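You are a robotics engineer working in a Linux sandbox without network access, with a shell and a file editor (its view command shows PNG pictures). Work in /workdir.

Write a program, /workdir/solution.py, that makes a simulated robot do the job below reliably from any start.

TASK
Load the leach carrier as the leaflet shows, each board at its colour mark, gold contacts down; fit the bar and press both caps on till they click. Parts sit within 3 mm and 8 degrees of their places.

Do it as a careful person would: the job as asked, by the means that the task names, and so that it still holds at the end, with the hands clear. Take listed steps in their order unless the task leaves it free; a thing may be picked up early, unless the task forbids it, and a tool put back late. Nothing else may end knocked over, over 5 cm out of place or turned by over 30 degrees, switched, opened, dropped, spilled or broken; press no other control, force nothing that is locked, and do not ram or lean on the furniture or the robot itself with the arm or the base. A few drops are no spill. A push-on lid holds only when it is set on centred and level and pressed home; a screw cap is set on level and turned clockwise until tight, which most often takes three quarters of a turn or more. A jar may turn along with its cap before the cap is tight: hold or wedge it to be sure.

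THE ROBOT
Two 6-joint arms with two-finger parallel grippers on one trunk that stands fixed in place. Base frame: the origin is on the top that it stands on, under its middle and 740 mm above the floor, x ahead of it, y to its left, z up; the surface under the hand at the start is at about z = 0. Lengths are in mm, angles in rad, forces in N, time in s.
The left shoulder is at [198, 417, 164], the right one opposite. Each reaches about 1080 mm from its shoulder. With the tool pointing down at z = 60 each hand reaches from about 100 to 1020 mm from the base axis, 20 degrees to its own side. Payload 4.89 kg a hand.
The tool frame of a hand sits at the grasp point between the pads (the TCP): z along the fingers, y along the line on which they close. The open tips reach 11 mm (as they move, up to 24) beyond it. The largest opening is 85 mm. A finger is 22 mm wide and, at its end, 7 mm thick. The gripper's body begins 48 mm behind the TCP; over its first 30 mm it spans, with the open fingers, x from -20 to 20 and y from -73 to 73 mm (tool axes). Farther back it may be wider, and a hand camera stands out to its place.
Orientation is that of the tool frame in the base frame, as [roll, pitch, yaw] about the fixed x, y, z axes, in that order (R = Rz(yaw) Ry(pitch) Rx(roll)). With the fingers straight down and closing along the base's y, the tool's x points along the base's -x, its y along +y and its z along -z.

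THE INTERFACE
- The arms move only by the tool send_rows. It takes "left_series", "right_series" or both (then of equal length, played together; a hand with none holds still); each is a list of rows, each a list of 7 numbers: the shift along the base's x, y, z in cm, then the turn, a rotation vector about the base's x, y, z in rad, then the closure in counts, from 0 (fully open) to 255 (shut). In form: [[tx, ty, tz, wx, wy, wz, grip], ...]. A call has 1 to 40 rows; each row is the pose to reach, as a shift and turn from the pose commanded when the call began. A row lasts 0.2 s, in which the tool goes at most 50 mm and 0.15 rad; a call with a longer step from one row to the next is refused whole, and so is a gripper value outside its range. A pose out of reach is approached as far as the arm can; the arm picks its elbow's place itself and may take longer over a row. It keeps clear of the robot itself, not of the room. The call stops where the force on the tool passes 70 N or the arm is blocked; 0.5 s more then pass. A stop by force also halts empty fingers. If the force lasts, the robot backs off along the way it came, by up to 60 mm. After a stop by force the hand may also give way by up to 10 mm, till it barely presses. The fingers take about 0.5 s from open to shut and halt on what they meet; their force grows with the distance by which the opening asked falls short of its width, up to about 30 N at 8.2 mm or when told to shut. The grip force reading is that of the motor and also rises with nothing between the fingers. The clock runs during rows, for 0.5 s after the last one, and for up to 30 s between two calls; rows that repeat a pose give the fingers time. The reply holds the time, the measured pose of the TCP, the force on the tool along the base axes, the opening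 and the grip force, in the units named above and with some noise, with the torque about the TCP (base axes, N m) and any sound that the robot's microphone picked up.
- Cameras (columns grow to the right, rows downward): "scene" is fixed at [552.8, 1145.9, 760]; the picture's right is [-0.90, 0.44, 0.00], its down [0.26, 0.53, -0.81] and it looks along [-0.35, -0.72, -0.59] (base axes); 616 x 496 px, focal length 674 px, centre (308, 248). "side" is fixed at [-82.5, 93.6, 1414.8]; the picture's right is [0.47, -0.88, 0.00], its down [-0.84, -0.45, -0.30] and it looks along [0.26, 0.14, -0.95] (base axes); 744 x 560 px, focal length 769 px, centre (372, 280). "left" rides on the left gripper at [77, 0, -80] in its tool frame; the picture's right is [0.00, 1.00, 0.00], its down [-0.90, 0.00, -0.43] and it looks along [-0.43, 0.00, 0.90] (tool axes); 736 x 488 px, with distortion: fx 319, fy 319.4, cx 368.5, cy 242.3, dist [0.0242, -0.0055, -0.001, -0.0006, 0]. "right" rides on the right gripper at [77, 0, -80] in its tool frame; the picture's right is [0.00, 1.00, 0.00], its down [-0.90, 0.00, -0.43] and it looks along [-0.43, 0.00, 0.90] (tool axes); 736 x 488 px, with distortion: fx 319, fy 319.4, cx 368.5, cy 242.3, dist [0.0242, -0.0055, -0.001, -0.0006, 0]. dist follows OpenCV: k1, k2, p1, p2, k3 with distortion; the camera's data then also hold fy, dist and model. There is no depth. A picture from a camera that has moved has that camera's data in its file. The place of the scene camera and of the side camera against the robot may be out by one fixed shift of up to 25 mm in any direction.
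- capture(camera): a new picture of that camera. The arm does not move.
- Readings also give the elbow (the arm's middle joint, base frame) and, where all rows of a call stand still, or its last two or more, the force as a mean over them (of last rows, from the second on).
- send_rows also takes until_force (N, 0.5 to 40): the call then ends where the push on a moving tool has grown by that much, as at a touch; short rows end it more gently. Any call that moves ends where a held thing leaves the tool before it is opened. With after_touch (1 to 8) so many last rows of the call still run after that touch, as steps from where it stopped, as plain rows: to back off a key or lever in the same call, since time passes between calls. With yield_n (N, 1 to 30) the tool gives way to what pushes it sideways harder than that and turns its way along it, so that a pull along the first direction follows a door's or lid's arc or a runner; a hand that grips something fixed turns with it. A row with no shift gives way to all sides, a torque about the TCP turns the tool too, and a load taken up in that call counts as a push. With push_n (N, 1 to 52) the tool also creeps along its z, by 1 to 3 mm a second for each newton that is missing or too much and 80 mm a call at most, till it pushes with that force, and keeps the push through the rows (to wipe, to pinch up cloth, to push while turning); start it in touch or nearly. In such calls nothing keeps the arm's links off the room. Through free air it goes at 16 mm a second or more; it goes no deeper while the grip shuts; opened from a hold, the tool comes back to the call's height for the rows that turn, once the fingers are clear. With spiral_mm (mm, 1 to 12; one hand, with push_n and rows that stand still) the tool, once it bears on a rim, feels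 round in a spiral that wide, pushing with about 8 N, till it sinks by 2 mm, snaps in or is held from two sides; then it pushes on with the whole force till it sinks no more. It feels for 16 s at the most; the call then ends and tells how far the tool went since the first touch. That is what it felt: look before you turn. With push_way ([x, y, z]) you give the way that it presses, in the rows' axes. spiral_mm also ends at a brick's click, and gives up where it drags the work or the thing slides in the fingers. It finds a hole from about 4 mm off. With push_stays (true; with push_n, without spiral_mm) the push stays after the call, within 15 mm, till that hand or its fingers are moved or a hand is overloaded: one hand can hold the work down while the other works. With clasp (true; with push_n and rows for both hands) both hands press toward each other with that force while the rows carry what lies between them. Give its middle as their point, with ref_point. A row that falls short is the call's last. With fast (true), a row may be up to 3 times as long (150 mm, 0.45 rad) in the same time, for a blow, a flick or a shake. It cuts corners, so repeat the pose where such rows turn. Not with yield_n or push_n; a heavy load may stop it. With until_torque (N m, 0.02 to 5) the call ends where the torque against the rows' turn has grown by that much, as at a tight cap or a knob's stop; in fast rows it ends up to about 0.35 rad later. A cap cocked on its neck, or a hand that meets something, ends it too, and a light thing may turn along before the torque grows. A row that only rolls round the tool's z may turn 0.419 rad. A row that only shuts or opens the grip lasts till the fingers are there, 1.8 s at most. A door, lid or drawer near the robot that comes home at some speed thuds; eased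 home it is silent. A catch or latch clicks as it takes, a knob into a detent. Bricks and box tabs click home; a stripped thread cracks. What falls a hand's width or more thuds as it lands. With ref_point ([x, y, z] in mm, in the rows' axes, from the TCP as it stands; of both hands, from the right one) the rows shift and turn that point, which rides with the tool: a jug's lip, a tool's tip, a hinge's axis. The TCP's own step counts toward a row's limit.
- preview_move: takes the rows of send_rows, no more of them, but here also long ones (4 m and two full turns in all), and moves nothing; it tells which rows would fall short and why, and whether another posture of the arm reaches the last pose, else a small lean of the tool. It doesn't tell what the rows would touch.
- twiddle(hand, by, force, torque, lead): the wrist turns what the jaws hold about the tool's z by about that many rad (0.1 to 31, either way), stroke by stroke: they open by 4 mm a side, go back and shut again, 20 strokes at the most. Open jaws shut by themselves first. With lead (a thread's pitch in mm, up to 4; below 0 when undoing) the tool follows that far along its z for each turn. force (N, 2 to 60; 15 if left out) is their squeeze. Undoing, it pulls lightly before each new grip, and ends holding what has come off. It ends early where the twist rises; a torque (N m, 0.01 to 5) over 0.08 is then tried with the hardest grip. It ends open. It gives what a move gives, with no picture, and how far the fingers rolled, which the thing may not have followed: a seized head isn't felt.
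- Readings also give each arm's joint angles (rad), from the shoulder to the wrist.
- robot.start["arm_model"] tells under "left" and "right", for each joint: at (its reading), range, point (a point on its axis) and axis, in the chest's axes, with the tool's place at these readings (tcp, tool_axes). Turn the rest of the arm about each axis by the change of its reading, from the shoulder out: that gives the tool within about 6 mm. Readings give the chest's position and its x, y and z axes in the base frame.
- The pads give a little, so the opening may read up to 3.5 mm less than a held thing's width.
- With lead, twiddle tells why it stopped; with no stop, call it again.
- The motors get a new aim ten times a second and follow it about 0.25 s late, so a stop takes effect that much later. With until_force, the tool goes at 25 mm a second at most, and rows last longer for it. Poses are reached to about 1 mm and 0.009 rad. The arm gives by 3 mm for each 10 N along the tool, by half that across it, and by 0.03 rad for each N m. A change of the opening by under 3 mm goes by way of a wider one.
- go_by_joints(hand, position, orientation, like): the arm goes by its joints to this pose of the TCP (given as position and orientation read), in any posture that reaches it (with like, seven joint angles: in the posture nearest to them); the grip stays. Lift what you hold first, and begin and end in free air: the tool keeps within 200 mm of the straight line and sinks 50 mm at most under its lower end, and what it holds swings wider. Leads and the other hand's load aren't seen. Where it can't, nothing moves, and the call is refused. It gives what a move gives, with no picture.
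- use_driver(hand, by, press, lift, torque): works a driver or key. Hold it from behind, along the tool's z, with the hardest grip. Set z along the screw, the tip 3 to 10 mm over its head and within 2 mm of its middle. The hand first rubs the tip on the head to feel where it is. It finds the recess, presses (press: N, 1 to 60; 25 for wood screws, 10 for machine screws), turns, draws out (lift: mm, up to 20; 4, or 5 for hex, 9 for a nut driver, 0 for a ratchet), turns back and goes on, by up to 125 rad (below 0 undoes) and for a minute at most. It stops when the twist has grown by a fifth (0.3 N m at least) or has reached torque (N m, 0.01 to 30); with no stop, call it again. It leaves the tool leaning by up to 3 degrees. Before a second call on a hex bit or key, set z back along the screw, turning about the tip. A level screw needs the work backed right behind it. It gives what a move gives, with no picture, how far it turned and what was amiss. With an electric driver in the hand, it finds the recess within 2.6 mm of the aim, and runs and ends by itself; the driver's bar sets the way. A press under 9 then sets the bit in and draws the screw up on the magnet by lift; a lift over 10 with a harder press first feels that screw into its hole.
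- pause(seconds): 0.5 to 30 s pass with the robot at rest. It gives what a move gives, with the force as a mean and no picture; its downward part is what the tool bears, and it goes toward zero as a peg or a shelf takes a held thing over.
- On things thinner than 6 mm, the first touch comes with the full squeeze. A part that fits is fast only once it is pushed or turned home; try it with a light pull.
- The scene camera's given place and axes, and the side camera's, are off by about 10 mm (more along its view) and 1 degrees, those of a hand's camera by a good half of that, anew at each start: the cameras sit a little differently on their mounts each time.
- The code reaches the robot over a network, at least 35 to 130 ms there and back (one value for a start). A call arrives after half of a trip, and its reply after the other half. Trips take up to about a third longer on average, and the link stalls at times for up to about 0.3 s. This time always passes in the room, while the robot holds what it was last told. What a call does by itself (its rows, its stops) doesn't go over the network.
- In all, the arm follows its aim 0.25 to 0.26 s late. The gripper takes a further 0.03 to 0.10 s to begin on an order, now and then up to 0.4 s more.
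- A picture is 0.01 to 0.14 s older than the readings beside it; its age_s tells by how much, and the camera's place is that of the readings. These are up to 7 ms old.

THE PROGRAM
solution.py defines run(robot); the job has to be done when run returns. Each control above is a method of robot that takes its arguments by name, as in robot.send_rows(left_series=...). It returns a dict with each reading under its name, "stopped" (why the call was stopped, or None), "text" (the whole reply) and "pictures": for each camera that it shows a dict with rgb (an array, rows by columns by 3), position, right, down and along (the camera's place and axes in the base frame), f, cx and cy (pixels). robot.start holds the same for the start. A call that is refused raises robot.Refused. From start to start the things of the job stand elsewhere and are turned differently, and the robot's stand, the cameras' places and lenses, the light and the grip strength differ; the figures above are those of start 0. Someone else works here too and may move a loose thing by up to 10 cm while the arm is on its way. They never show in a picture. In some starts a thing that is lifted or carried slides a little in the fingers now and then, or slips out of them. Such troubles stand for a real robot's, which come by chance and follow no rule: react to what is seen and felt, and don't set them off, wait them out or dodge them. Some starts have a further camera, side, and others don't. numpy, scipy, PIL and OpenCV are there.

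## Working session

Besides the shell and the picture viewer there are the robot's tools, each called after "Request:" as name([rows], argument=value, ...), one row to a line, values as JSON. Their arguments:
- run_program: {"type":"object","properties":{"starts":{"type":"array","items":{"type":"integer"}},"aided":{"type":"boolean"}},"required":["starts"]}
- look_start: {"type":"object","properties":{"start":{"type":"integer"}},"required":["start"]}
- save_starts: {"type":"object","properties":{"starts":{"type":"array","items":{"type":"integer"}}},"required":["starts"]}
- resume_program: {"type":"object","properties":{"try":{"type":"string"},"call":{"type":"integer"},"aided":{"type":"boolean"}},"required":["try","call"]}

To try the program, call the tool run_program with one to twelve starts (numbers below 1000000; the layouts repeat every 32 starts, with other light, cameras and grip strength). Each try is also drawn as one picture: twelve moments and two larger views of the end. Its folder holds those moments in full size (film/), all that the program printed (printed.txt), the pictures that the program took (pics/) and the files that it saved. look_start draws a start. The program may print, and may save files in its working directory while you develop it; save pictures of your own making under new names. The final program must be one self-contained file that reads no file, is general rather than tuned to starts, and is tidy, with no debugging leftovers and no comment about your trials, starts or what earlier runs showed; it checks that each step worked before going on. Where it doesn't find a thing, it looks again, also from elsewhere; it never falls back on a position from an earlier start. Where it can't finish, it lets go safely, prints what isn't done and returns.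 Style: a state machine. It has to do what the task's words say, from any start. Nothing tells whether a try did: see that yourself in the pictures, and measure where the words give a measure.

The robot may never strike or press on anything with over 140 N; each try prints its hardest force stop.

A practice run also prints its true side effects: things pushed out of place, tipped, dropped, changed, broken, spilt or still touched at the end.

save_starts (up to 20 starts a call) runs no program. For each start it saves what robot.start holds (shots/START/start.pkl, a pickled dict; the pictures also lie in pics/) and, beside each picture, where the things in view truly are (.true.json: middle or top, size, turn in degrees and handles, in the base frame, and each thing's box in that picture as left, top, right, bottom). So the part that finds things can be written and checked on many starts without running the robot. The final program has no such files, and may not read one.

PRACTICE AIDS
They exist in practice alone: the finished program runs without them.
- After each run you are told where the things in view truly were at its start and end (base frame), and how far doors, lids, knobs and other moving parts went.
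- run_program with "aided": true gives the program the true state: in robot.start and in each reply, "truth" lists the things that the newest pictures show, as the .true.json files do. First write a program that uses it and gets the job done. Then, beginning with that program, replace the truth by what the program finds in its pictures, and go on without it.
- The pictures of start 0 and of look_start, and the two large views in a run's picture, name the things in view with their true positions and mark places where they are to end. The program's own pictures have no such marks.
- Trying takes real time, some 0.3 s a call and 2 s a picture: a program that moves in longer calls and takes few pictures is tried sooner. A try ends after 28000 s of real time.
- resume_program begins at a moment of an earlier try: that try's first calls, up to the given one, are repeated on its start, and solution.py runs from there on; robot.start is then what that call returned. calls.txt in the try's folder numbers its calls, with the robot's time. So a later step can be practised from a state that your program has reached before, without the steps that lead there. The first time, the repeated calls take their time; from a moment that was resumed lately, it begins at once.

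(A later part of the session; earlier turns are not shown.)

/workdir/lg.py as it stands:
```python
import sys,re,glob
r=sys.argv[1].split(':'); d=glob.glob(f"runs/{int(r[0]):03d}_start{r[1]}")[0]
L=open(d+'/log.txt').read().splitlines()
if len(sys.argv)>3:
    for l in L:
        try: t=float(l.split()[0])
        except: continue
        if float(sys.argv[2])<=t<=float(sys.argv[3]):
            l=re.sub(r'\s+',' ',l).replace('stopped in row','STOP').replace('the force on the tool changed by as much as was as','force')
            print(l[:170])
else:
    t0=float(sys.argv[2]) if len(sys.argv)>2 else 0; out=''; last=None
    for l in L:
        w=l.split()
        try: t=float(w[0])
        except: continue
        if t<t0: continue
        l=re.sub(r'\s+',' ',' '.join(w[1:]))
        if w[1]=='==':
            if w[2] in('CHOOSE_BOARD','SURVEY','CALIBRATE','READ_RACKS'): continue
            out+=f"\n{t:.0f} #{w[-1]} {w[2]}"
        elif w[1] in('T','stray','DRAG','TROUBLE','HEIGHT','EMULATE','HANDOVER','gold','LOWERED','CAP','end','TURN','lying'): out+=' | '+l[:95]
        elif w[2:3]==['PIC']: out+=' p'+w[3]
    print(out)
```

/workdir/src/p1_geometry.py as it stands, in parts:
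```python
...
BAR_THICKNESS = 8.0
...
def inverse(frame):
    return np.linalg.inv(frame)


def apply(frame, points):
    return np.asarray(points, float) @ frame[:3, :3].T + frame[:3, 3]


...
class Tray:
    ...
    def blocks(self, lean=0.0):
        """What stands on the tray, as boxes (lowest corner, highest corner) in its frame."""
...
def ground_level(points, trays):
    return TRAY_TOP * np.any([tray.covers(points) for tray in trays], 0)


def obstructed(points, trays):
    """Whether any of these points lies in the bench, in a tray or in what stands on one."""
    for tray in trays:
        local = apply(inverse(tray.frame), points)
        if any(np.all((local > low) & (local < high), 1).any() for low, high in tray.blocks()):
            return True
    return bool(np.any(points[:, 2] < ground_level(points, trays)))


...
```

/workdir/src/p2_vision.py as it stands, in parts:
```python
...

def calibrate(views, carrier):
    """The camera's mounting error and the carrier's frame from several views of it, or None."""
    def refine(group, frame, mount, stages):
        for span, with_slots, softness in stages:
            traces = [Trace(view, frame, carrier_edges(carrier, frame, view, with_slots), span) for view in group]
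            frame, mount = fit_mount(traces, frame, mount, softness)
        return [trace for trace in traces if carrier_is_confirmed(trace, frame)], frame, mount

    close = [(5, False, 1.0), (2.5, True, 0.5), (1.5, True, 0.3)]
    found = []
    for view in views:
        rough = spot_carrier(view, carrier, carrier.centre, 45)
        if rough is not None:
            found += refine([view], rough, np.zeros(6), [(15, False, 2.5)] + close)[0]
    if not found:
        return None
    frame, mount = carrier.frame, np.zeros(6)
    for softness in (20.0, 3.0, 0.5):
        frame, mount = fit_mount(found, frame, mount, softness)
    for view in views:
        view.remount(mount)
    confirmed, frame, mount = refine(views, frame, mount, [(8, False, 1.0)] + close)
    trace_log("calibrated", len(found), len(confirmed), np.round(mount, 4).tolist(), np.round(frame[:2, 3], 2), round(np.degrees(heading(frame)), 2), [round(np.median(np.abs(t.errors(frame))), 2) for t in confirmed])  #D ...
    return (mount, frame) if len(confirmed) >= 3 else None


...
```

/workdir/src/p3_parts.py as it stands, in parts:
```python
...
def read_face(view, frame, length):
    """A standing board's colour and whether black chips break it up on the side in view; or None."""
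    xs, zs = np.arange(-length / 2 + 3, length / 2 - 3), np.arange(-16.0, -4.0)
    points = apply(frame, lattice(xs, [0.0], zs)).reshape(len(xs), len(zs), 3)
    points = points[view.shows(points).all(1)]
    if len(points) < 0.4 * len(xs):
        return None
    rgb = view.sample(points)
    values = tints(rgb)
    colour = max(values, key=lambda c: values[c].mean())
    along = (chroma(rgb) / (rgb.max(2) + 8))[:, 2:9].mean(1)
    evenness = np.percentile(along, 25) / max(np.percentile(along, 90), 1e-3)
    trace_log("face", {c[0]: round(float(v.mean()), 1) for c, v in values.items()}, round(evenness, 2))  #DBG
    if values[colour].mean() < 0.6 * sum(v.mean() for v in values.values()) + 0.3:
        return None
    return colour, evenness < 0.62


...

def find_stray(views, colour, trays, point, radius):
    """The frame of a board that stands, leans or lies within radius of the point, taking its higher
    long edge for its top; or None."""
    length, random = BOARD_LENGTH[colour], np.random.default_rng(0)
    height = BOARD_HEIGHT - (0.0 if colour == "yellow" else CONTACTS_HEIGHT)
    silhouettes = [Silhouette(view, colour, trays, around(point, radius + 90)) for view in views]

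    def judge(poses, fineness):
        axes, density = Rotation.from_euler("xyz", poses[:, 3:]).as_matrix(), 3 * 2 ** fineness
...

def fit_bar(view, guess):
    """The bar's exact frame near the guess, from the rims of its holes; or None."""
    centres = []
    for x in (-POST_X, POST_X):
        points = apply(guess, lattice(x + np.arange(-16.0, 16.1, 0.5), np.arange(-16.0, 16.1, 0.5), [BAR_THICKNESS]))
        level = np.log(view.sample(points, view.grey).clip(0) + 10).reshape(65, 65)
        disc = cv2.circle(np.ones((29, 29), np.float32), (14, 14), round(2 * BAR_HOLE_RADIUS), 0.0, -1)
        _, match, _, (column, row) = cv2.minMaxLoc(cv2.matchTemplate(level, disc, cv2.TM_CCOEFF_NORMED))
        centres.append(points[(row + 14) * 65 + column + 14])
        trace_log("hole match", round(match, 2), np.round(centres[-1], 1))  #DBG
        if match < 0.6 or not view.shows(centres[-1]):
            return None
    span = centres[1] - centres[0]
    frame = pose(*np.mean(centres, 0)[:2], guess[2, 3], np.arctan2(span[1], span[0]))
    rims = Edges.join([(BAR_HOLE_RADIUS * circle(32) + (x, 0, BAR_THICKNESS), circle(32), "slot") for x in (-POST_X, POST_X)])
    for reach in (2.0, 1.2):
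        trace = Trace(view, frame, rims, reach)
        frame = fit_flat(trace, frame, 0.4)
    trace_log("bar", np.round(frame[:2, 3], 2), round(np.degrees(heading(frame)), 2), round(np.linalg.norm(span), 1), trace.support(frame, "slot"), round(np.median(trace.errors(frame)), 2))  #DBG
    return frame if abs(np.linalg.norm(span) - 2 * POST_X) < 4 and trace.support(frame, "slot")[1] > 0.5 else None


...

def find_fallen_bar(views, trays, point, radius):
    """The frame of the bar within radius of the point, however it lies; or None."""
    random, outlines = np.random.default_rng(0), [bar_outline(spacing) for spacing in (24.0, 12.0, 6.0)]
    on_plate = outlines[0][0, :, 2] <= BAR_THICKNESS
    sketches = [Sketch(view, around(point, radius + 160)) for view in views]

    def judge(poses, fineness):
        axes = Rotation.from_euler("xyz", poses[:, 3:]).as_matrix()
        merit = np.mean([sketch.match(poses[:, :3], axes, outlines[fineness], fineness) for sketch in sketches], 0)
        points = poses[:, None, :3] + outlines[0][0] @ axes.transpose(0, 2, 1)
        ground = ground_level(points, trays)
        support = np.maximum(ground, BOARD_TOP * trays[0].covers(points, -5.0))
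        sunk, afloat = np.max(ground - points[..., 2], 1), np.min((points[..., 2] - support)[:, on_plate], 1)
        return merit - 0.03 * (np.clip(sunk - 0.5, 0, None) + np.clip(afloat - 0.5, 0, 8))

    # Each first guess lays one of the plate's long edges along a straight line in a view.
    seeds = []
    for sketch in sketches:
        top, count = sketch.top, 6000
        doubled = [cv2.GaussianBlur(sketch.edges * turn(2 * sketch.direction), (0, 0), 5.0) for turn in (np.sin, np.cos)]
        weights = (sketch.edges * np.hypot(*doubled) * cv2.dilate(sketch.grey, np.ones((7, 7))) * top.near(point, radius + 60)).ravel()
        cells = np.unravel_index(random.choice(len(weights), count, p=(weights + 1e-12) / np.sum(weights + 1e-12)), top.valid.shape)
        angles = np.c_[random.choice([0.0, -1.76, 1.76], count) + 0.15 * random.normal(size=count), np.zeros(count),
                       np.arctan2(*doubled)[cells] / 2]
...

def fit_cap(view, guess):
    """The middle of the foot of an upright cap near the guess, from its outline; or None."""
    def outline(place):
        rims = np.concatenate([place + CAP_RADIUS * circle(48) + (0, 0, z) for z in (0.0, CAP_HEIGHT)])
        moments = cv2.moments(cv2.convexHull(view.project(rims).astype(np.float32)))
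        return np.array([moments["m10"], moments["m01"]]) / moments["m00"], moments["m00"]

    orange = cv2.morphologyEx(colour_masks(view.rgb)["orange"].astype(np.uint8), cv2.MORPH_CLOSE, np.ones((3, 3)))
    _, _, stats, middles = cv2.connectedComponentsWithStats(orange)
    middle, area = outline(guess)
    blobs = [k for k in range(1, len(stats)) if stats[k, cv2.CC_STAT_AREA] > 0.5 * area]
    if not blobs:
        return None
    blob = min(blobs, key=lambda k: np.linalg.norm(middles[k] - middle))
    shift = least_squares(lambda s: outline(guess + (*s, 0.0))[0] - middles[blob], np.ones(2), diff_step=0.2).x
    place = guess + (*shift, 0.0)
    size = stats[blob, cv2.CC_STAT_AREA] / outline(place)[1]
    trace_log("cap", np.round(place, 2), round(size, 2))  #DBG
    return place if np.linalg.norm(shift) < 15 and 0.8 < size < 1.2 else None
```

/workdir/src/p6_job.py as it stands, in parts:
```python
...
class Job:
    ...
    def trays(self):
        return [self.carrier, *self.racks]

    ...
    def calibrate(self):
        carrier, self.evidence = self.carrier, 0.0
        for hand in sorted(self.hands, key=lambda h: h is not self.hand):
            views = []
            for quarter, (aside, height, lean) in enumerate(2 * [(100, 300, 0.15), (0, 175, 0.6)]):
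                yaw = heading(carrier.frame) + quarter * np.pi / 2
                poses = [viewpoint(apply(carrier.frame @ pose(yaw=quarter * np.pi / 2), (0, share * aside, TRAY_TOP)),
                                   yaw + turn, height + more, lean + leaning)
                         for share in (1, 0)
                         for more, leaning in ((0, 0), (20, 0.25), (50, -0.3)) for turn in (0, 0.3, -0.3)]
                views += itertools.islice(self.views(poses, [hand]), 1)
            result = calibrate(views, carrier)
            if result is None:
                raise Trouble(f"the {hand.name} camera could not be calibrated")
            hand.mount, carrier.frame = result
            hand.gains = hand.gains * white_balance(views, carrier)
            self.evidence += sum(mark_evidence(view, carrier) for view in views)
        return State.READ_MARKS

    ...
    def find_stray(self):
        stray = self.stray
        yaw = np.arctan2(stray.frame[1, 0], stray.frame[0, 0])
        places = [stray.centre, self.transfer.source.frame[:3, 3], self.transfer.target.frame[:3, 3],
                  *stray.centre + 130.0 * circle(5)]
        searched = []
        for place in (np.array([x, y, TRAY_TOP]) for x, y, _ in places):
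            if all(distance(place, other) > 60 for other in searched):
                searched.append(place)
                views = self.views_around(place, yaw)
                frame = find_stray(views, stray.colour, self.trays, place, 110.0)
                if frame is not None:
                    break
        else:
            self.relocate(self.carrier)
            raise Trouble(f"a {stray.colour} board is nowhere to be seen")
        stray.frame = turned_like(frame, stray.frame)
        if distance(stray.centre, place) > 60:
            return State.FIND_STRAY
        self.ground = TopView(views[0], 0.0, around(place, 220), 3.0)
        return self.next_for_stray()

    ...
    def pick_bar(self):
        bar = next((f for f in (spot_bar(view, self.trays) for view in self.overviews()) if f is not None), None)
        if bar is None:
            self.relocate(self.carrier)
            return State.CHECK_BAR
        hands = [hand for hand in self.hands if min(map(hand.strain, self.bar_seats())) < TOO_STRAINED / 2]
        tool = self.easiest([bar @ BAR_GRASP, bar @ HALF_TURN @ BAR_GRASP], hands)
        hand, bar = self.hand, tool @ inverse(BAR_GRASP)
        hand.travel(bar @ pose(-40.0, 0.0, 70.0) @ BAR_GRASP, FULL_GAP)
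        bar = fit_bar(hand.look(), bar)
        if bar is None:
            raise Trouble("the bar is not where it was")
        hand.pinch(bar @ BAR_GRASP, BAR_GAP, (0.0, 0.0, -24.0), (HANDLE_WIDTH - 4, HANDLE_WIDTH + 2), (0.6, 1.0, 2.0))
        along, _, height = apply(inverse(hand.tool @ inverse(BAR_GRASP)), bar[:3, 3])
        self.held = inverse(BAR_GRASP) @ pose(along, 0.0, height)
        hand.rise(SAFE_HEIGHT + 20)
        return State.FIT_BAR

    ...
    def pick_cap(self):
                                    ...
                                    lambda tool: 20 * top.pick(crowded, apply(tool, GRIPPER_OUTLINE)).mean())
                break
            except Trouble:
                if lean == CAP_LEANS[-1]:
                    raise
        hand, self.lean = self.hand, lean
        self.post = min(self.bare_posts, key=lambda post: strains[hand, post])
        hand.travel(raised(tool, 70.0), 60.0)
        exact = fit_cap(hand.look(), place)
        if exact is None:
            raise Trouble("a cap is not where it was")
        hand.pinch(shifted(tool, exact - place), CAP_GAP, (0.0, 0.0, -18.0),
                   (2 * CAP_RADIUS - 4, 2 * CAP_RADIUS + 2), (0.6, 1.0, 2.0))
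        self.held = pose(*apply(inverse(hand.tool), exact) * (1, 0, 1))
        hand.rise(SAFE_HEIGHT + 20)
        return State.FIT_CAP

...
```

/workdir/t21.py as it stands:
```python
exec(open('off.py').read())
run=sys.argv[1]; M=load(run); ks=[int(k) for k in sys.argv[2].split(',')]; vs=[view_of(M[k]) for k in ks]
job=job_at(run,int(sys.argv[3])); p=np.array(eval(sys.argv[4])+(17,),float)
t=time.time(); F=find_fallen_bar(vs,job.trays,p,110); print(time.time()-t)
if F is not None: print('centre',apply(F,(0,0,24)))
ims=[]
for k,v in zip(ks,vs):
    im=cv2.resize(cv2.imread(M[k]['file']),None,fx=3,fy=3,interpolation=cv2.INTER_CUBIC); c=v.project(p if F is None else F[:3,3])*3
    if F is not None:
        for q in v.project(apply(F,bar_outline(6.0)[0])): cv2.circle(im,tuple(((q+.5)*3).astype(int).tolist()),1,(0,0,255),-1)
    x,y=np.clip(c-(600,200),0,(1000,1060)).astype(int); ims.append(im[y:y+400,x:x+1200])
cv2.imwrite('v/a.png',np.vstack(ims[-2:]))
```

View /workdir/v/a.png

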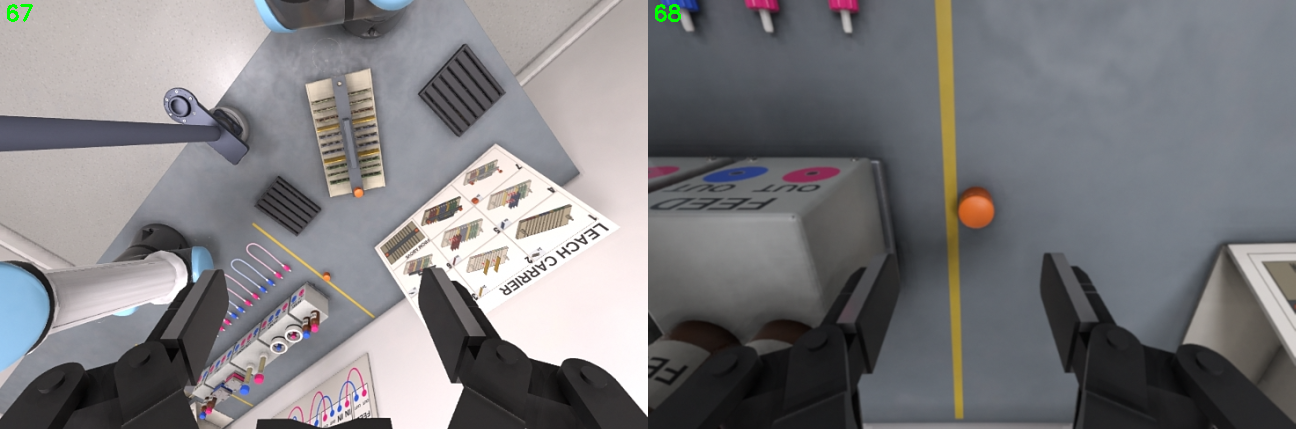

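```bash
cd /workdir; grep -E "face|RACK" runs/036_start13/log.txt | cut -c1-220; python3 lg.py 36:13 335 372 | cut -c1-150; echo; python3 lg.py 36:28 415 445 | cut -c1-150
```

```text
   60.8 == READ_RACKS after call 33
   82.8 face {'y': 0.0, 'g': 0.0, 'b': 23.7, 'r': 0.0} 0.85
   82.8 face {'y': 0.0, 'g': 8.4, 'b': 0.0, 'r': 0.0} 0.92
   82.8 face {'y': 32.1, 'g': 0.0, 'b': 0.0, 'r': 0.0} 0.93
   82.8 face {'y': 4.8, 'g': 0.0, 'b': 0.0, 'r': 19.8} 0.96
   82.8 face {'y': 0.0, 'g': 0.0, 'b': 14.7, 'r': 0.0} 0.76
   82.8 RACK [ 318.5 -137.5    0. ] -89.0 [('b', 1, True), ('b', 1, True), ('g', 1, True), ('y', 1, True), ('r', 1, True), ('b', 1, True), ('b', 1, True)]
   94.0 face {'y': 0.0, 'g': 10.1, 'b': 0.0, 'r': 0.0} 0.63
   94.0 face {'y': 38.5, 'g': 0.0, 'b': 0.0, 'r': 0.0} 0.97
   94.0 face {'y': 0.0, 'g': 0.0, 'b': 0.0, 'r': 15.1} 0.52
   94.0 face {'y': 0.0, 'g': 0.0, 'b': 7.0, 'r': 0.0} 0.4
   94.0 face {'y': 0.0, 'g': 4.5, 'b': 0.0, 'r': 0.0} 0.26
   94.0 face {'y': 0.0, 'g': 0.0, 'b': 0.0, 'r': 8.9} 0.27
   94.0 RACK [310.1 359.7   0. ] 63.5 [('g', 1, True), ('y', 1, True), ('r', -1, True), ('b', -1, True), ('b', -1, True), ('g', -1, True), ('r', -1, True)]
 335.9 #226 mv l 3 [217.6, 41.2, 58.0] F [-1.7, -0.3, -0.4] [0.0, 0.07, 0.01] gap 2.5 18.4 
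 337.8 #227 mv l 13 [217.6, 38.9, 58.1] F [-0.4, -1.1, 0.0] [-0.03, 0.0, 0.01] gap 2.5 17.7 {'until_force': 2.5} STOP 6 (left hand): forceked; the com
 338.9 #228 mv l 3 [217.6, 38.9, 58.0] F [1.0, -0.3, 0.1] [-0.01, 0.0, -0.02] gap 5.2 0.0 
 338.9 == CHECK_BOARD after call 228
 340.5 #229 mv l 5 [216.6, 39.2, 74.8] F [-0.2, 0.3, -0.8] [0.02, -0.02, -0.05] gap 5.2 0.1 
 341.9 #230 mv l 3 [216.6, 39.2, 74.7] F [0.3, 0.0, 0.9] [0.02, -0.01, -0.02] gap 0.1 17.5 
 341.9 settled 0 [ 0.64 -0.01 -0.3 ] [-3.6 -2. -7.2]
 344.8 #231 mv l 12 [216.4, 39.5, 61.9] F [0.3, -0.4, 0.5] [0.01, -0.04, -0.02] gap 0.1 14.2 {'until_force': 3.0} STOP 12 (left hand): forceked; the c
 344.8 HEIGHT True -0.12 -0.1
 346.3 #232 mv l 5 [217.2, 39.7, 115.0] F [-1.3, -0.6, 0.9] [0.01, 0.0, 0.0] gap 0.1 17.4 
 346.3 == CHOOSE_BOARD after call 232
 346.3 PLAN left blue [354. -93.] -> 0.0 35.9 cost 0.1 grasp [0. 0. 8.] -0.0
 346.3 == PICK_BOARD after call 234
 349.9 #236 mv l 14 [352.5, -93.7, 105.8] F [-0.3, -0.6, 0.0] [0.02, -0.01, -0.02] gap 29.7 0.1 
 349.9 #237 PIC 36 left ['pick_board', 'run']
 349.9 top edge 0.9166666666666666 [-0.6 -1. ]
 349.9 top end -18.0
 351.4 #238 mv l 4 [353.8, -91.6, 67.6] F [0.7, -0.1, 0.5] [-0.02, 0.02, 0.02] gap 5.9 0.1 
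 351.4 settled 1 [0.19 0.44 0.6 ] [ 1.6 0. -2.1]
 353.3 #239 mv l 11 [354.1, -91.4, 60.4] F [-0.2, -0.2, 0.9] [0.0, 0.0, 0.02] gap 5.9 0.1 {'until_force': 6.0} STOP 6 (left hand): forceked; the comma
 353.3 TROUBLE PICK_BOARD Trouble('the fingers met something on their way to a part')
 353.3 == CHOOSE_BOARD after call 239
 353.3 PLAN left blue [354. -93.] -> 0.0 35.9 cost 0.1 grasp [0. 0. 8.] -0.0
 353.3 == PICK_BOARD after call 241
 355.0 #242 mv l 5 [354.4, -90.6, 115.7] F [0.4, -0.6, -0.3] [-0.01, -0.03, -0.01] gap 5.9 0.1 
 356.4 #244 mv l 4 [353.2, -93.0, 105.5] F [0.6, 0.7, -0.9] [0.02, -0.02, 0.0] gap 30.0 0.0 
 356.4 #245 PIC 37 left ['pick_board', 'run']
 356.4 top edge 0.9166666666666666 [-0.4 -0.8]
 356.4 top end -18.0
 357.9 #246 mv l 4 [354.3, -92.0, 67.9] F [-0.3, -0.4, -0.1] [0.04, 0.01, 0.02] gap 5.9 0.1 
 357.9 settled 1 [0.69 0.23 0.9 ] [ 1.6 0. -4.1]
 360.7 #247 mv l 11 [353.8, -92.5, 44.8] F [-0.4, -0.5, 1.0] [-0.02, 0.0, 0.02] gap 5.9 0.1 {'until_force': 6.0} 
 362.1 #248 mv l 3 [353.8, -92.7, 44.9] F [0.1, -1.5, -0.5] [-0.06, -0.01, -0.01] gap 2.0 18.2 
 363.6 #249 mv l 5 [352.5, -92.2, 115.9] F [0.1, 0.7, -0.1] [0.0, -0.01, 0.0] gap 2.0 17.6 
 363.6 == INSERT_BOARD after call 249
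 367.1 #251 mv l 14 [167.4, 26.3, 104.5] F [-0.4, -0.5, -0.5] [0.01, -0.03, -0.01] gap 2.0 17.8 
 367.1 #252 PIC 38 left ['insert_board', 'run']
 367.1 fit [227.33 79.05] -165.85 [('rail', 27, 1.0), ('red end', 25, 1.0), ('green end', 0, 0.0), ('slot', 151, 0.97)]
 367.1 end shift None
 368.6 #254 mv l 4 [147.1, 22.4, 105.2] F [-0.6, 0.2, -0.4] [0.03, 0.04, -0.02] gap 2.0 18.4 
 368.6 #255 PIC 39 left ['insert_board', 'run']
 368.6 fit [227.37 79.18] -165.83 [('rail', 21, 1.0), ('red end', 23, 0.96), ('green end', 0, 0.0), ('slot', 151, 0.97)]
 368.6 profile 25 27 27 28 30 31 33 34 35 41 45 39 20 5 3 2 2 2 3 3 2 3
 368.6 end shift -2.3
 370.6 #257 mv l 6 [236.0, 46.2, 103.8] F [0.0, 0.9, -0.2] [0.02, -0.01, 0.03] gap 2.0 18.4 

 415.9 #283 mv r 5 [276.0, 77.8, 75.8] F [0.2, 1.0, 0.0] [0.03, -0.02, 0.05] gap 4.8 0.0 
 417.2 #284 mv r 3 [276.0, 77.9, 75.8] F [0.4, 0.0, -0.2] [-0.02, 0.0, 0.03] gap 0.0 34.0 
 417.2 settled 0 [-0.62 -0.83 0.8 ] [5.6 2. 3.4]
 420.1 #285 mv r 12 [276.5, 78.8, 61.8] F [1.0, 0.8, 0.9] [0.0, -0.01, -0.01] gap 0.0 33.5 {'until_force': 3.0} STOP 11 (right hand): forceked; the co
 420.1 HEIGHT True -0.22 -0.0
 421.6 #286 mv r 5 [276.4, 79.4, 113.5] F [-0.4, 0.4, 1.1] [0.02, -0.01, 0.0] gap 0.0 34.4 
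 421.6 == CHOOSE_BOARD after call 286
 421.6 PLAN right blue [351. -83.] -> 0.0 35.9 cost 0.2 grasp [0. 0. 8.] -0.0
 421.6 == PICK_BOARD after call 288
 424.6 #290 mv r 11 [351.5, -86.8, 104.6] F [-0.6, 0.0, 0.2] [-0.01, 0.02, 0.02] gap 30.1 0.1 
 424.6 #291 PIC 43 right ['pick_board', 'run']
 424.6 top edge 0.875 [2. 1.2]
 424.6 top end 0.25
 426.1 #292 mv r 4 [348.4, -84.8, 65.8] F [-0.4, 0.4, 0.4] [-0.02, -0.01, -0.01] gap 6.1 0.1 
 427.5 #293 mv r 4 [350.5, -82.7, 68.3] F [-0.3, -0.3, 0.2] [0.01, 0.01, 0.02] gap 6.1 0.1 
 428.8 #294 mv r 4 [350.1, -83.6, 67.4] F [-0.3, 0.0, 0.0] [-0.03, -0.01, 0.01] gap 6.1 0.1 
 428.8 settled 3 [-0.15 0.52 0.4 ] [0.6 3. 5. ]
 430.5 #295 mv r 11 [350.6, -82.2, 61.4] F [0.7, 0.3, 0.8] [-0.01, 0.0, 0.03] gap 6.1 0.2 {'until_force': 6.0} STOP 6 (right hand): forceked; the comm
 430.5 TROUBLE PICK_BOARD Trouble('the fingers met something on their way to a part')
 430.5 == CHOOSE_BOARD after call 295
 430.5 PLAN right blue [351. -83.] -> 0.0 35.9 cost 0.2 grasp [0. 0. 8.] -0.0
 430.5 == PICK_BOARD after call 297
 432.2 #298 mv r 5 [354.1, -81.5, 114.4] F [0.5, 0.6, 0.3] [0.01, 0.03, 0.0] gap 6.1 0.0 
 433.7 #300 mv r 4 [349.6, -82.6, 105.8] F [0.2, 0.2, -0.1] [0.05, 0.02, -0.02] gap 29.9 0.0 
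 433.7 #301 PIC 44 right ['pick_board', 'run']
 433.7 top edge 0.9166666666666666 [2. 1.2]
 433.7 top end 0.0
 435.2 #302 mv r 4 [352.0, -85.6, 65.5] F [0.0, -1.3, -0.7] [0.03, 0.03, 0.01] gap 6.0 0.0 
 436.5 #303 mv r 4 [349.3, -83.7, 67.6] F [-0.5, 0.5, -0.1] [0.01, 0.01, -0.02] gap 6.0 0.0 
 436.5 settled 2 [-1.14 0.31 0.6 ] [-0.6 4. -3. ]
 439.3 #304 mv r 11 [347.9, -83.6, 47.5] F [0.5, 0.7, 0.5] [0.02, -0.02, -0.02] gap 6.0 0.1 {'until_force': 6.0} 
 440.7 #305 mv r 3 [347.9, -83.7, 47.5] F [0.2, -0.7, -0.1] [-0.02, 0.0, 0.0] gap 2.0 35.5 
 442.2 #306 mv r 5 [347.6, -83.8, 114.3] F [-1.1, 0.3, -0.4] [0.02, 0.0, -0.01] gap 2.0 35.6 
 442.2 == INSERT_BOARD after call 306
```

```bash
cd /workdir; grep -h " face " runs/03[0-6]*/log.txt | awk '{print $NF}' | sort -n | uniq -c | awk '{printf "%s:%s ",$2,$1}'; echo; python3 lg.py 36:13 598 636 | cut -c1-150;  python3 lg.py 35:23 | tail -n 30 | head -8
```

```text
0.18:1 0.2:3 0.21:3 0.22:3 0.23:3 0.24:2 0.25:3 0.26:2 0.27:4 0.28:3 0.29:4 0.3:6 0.31:5 0.32:9 0.33:3 0.34:5 0.35:8 0.36:5 0.37:4 0.38:11 0.39:7 0.4:5 0.41:4 0.42:7 0.43:4 0.44:4 0.45:7 0.46:3 0.47:1 0.48:4 0.49:7 0.5:3 0.51:3 0.52:6 0.53:3 0.54:3 0.55:2 0.56:2 0.57:1 0.58:1 0.59:2 0.63:1 0.66:2 0.67:2 0.68:2 0.69:1 0.7:1 0.72:1 0.75:2 0.76:2 0.78:1 0.79:2 0.8:5 0.81:12 0.82:3 0.83:8 0.84:7 0.85:11 0.86:11 0.87:4 0.88:12 0.89:13 0.9:14 0.91:8 0.92:16 0.93:24 0.94:16 0.95:10 0.96:22 0.97:18 0.98:19 0.99:2 
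 601.1 #427 mv l 16 [150.6, 181.4, 639.3] F [-0.6, 0.4, -0.6] [0.01, 0.0, 0.04] gap 85.2 0.0 
 601.1 #428 PIC 60 left ['views', 'overviews']
 601.1 holes [453. 104.] -93 0.55 0.53 0.51
 605.9 #431 mv l 18 [455.2, 143.0, 124.6] F [0.0, -1.6, -0.6] [0.01, -0.02, 0.02] gap 85.2 0.0 
 605.9 #432 PIC 61 left ['pick_bar', 'run']
 605.9 hole match 0.87 [459.6 233.3 8. ]
 605.9 hole match 0.86 [445.1 -22.3 8. ]
 605.9 bar [452.71 105.34] -93.23 256.0 (64, 1.0) 0.18
 607.6 #433 mv l 5 [451.5, 105.7, 78.3] F [0.4, -0.4, 0.2] [-0.01, -0.04, 0.02] gap 28.5 0.0 
 609.0 #434 mv l 4 [453.3, 105.1, 77.3] F [-0.2, -0.2, -0.2] [-0.04, -0.01, -0.02] gap 28.5 0.0 
 609.0 settled 2 [ 0.3 0.58 -0.56] [0.6 4. 4.4]
 612.0 #435 mv l 12 [452.8, 104.4, 53.9] F [-0.6, 0.4, 0.1] [0.01, 0.02, 0.05] gap 28.5 0.1 {'until_force': 6.0} 
 613.3 #436 mv l 3 [452.8, 104.4, 54.0] F [0.3, -0.4, 0.0] [0.02, 0.0, 0.07] gap 14.0 24.1 
 615.3 #437 mv l 5 [452.9, 105.6, 134.2] F [0.2, -0.1, 0.0] [-0.01, 0.01, -0.01] gap 0.2 19.7 STOP 5 (left hand): the held thing left the tool; the co
 615.3 TROUBLE PICK_BAR Dropped('a part slipped out of the fingers')
 615.3 == CHOOSE_BOARD after call 437
 615.3 == PICK_BAR after call 437
 619.5 #439 mv l 18 [149.0, 180.5, 639.6] F [0.5, -1.2, 0.0] [0.07, 0.02, 0.03] gap 85.1 0.0 
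 619.5 #440 PIC 62 left ['views', 'overviews']
 622.6 #442 mv l 11 [303.9, 342.3, 425.0] F [-0.4, 0.5, 0.5] [0.03, -0.01, -0.01] gap 85.1 0.0 
 622.6 #443 PIC 63 left ['views', 'overviews']
 626.9 #445 mv l 17 [294.4, -95.7, 423.9] F [0.1, 0.6, 0.0] [0.02, -0.03, 0.02] gap 85.1 0.2 
 626.9 #446 PIC 64 left ['views', 'overviews']
 626.9 holes [476. 108.] 91 0.24 0.23 0.11
 632.4 #449 mv l 23 [476.3, 147.2, 123.2] F [-0.3, -0.1, 1.1] [0.03, -0.03, -0.03] gap 85.1 0.0 
 632.4 #450 PIC 65 left ['pick_bar', 'run']
 632.4 hole match 0.55 [467.2 230.8 8. ]
 632.4 TROUBLE PICK_BAR Trouble('the bar is not where it was')
 632.4 == CHOOSE_BOARD after call 450
 632.4 == PICK_BAR after call 450
569 #402 INSERT_BOARD p60 | end shift -2.4 p61
583 #413 CHECK_BOARD | HEIGHT True -0.25 -0.8
590 #419 PICK_BOARD p62 p63
606 #429 PICK_BOARD p64
622 #437 INSERT_BOARD p65 | end shift 6.5 p66 | end shift 6.7 p67
637 #450 CHECK_BOARD | HEIGHT True -0.42 0.6
645 #454 PICK_BAR p68 p69 | TROUBLE PICK_BAR Dropped('a part slipped out of the fingers')
664 #466 PICK_BAR p70 p71 p72 p73 p74 p75
```

View /workdir/runs/036_start13/film.png

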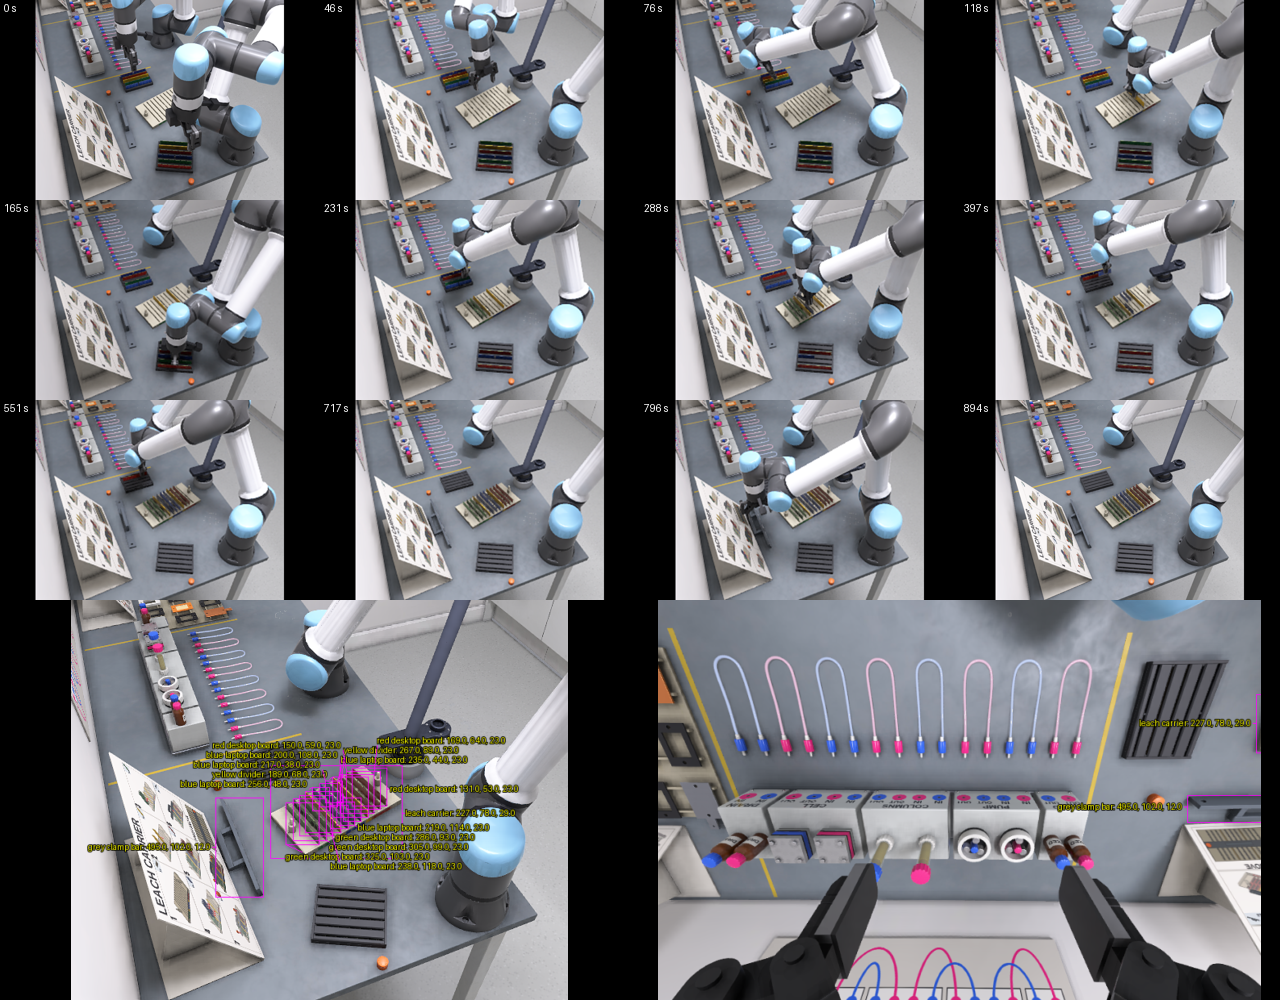

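```bash
cd /workdir; cp -r src src_old36
sed -i 's/def find_stray(views/def locate_board(views/; s/def find_fallen_bar/def locate_bar/; s/def fit_bar(view/def measure_bar(view/; s/def fit_cap(view/def measure_cap(view/' src/p3_parts.py
sed -i 's/def calibrate(views/def calibrate_camera(views/' src/p2_vision.py
sed -i 's/frame = find_stray(views/frame = locate_board(views/; s/bar = fit_bar(hand/bar = measure_bar(hand/; s/exact = fit_cap(/exact = measure_cap(/; s/result = calibrate(views/result = calibrate_camera(views/' src/p6_job.py
sed -i 's/find_stray(/locate_board(/' t11.py; sed -i 's/find_fallen_bar/locate_bar/' t21.py
python3 - <<'E'
import re
p='/workdir/src/p3_parts.py'; s=open(p).read()
old=s[s.index("        ground = ground_level(points, trays)\n        support = np.maximum"):s.index("    # Each first guess lays")]
new='''        sunk = np.max(ground_level(points, trays) - points[..., 2], 1)
        clearance = points[..., 2] - highest_support(points, trays)
        afloat = np.max([clearance[:, half].min(1) for half in plate_halves], 0)
        return merit - 0.03 * (np.clip(sunk - 0.5, 0, None) + np.clip(afloat - 0.5, 0, 8))

'''
s=s.replace(old,new)
s=s.replace("    on_plate = outlines[0][0, :, 2] <= BAR_THICKNESS\n","    plate_halves = [(outlines[0][0, :, 2] <= BAR_THICKNESS) & (side * outlines[0][0, :, 0] > 0) for side in (-1, 1)]\n")
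s=s.replace("return colour, evenness < 0.62","return colour, evenness < 0.68")
open(p,'w').write(s)
p='/workdir/src/p1_geometry.py'; s=open(p).read()
s=s.replace('''def obstructed(points, trays):''','''def highest_support(points, trays):
    """The highest level that something near each point offers to a thing that lies across the trays."""
    level = ground_level(points, trays)
    for tray in trays:
        local = apply(inverse(tray.frame), points)[..., None, :2]
        boxes = np.reshape(tray.blocks(), (-1, 2, 3))
        near = np.all((local > boxes[:, 0, :2] - 10) & (local < boxes[:, 1, :2] + 10), -1)
        level = np.maximum(level, np.max(near * boxes[:, 1, 2], -1, initial=0.0))
    return level


def obstructed(points, trays):''')
open(p,'w').write(s)
E
export OMP_NUM_THREADS=1 OPENBLAS_NUM_THREADS=1 MALLOC_TRIM_THRESHOLD_=1000000000 MALLOC_MMAP_THRESHOLD_=1000000000
for k in 71,72 70 73,74,75; do python3 t21.py 35:23 $k 450 354,129; done; for k in 62,63,64 62 65; do python3 t21.py 36:13 $k 430 453,105; done
```

```text
    fallen bar [375.7 125.9  15.6] [-100.     0.1   81.2] [0.79 0.75 0.54]
18.727505922317505
centre [352.391 129.507  11.459]
    fallen bar [374.8 125.   16.4] [-100.4   -0.    81.1] [0.75 0.71 0.56]
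5.9353814125061035
centre [351.466 128.683  12.011]
    fallen bar [376.1 125.8  16.6] [-101.4   -0.3   81.1] [0.66 0.64 0.45]
25.042789697647095
centre [352.825 129.493  11.905]
    fallen bar [471.1 101.9  16.4] [-100.7    0.3  -88.5] [0.66 0.61 0.44]
27.455036401748657
centre [494.697 102.525  11.981]
    fallen bar [502.5 116.6   8.2] [ 32.4   0.  -87.1] [0.73 0.67 0.54]
5.736274003982544
centre [489.673 115.985  28.478]
    fallen bar [471.  101.4  16.6] [-102.     0.3  -88.7] [0.68 0.64 0.4 ]
9.308509588241577
centre [494.509 101.964  11.569]
```

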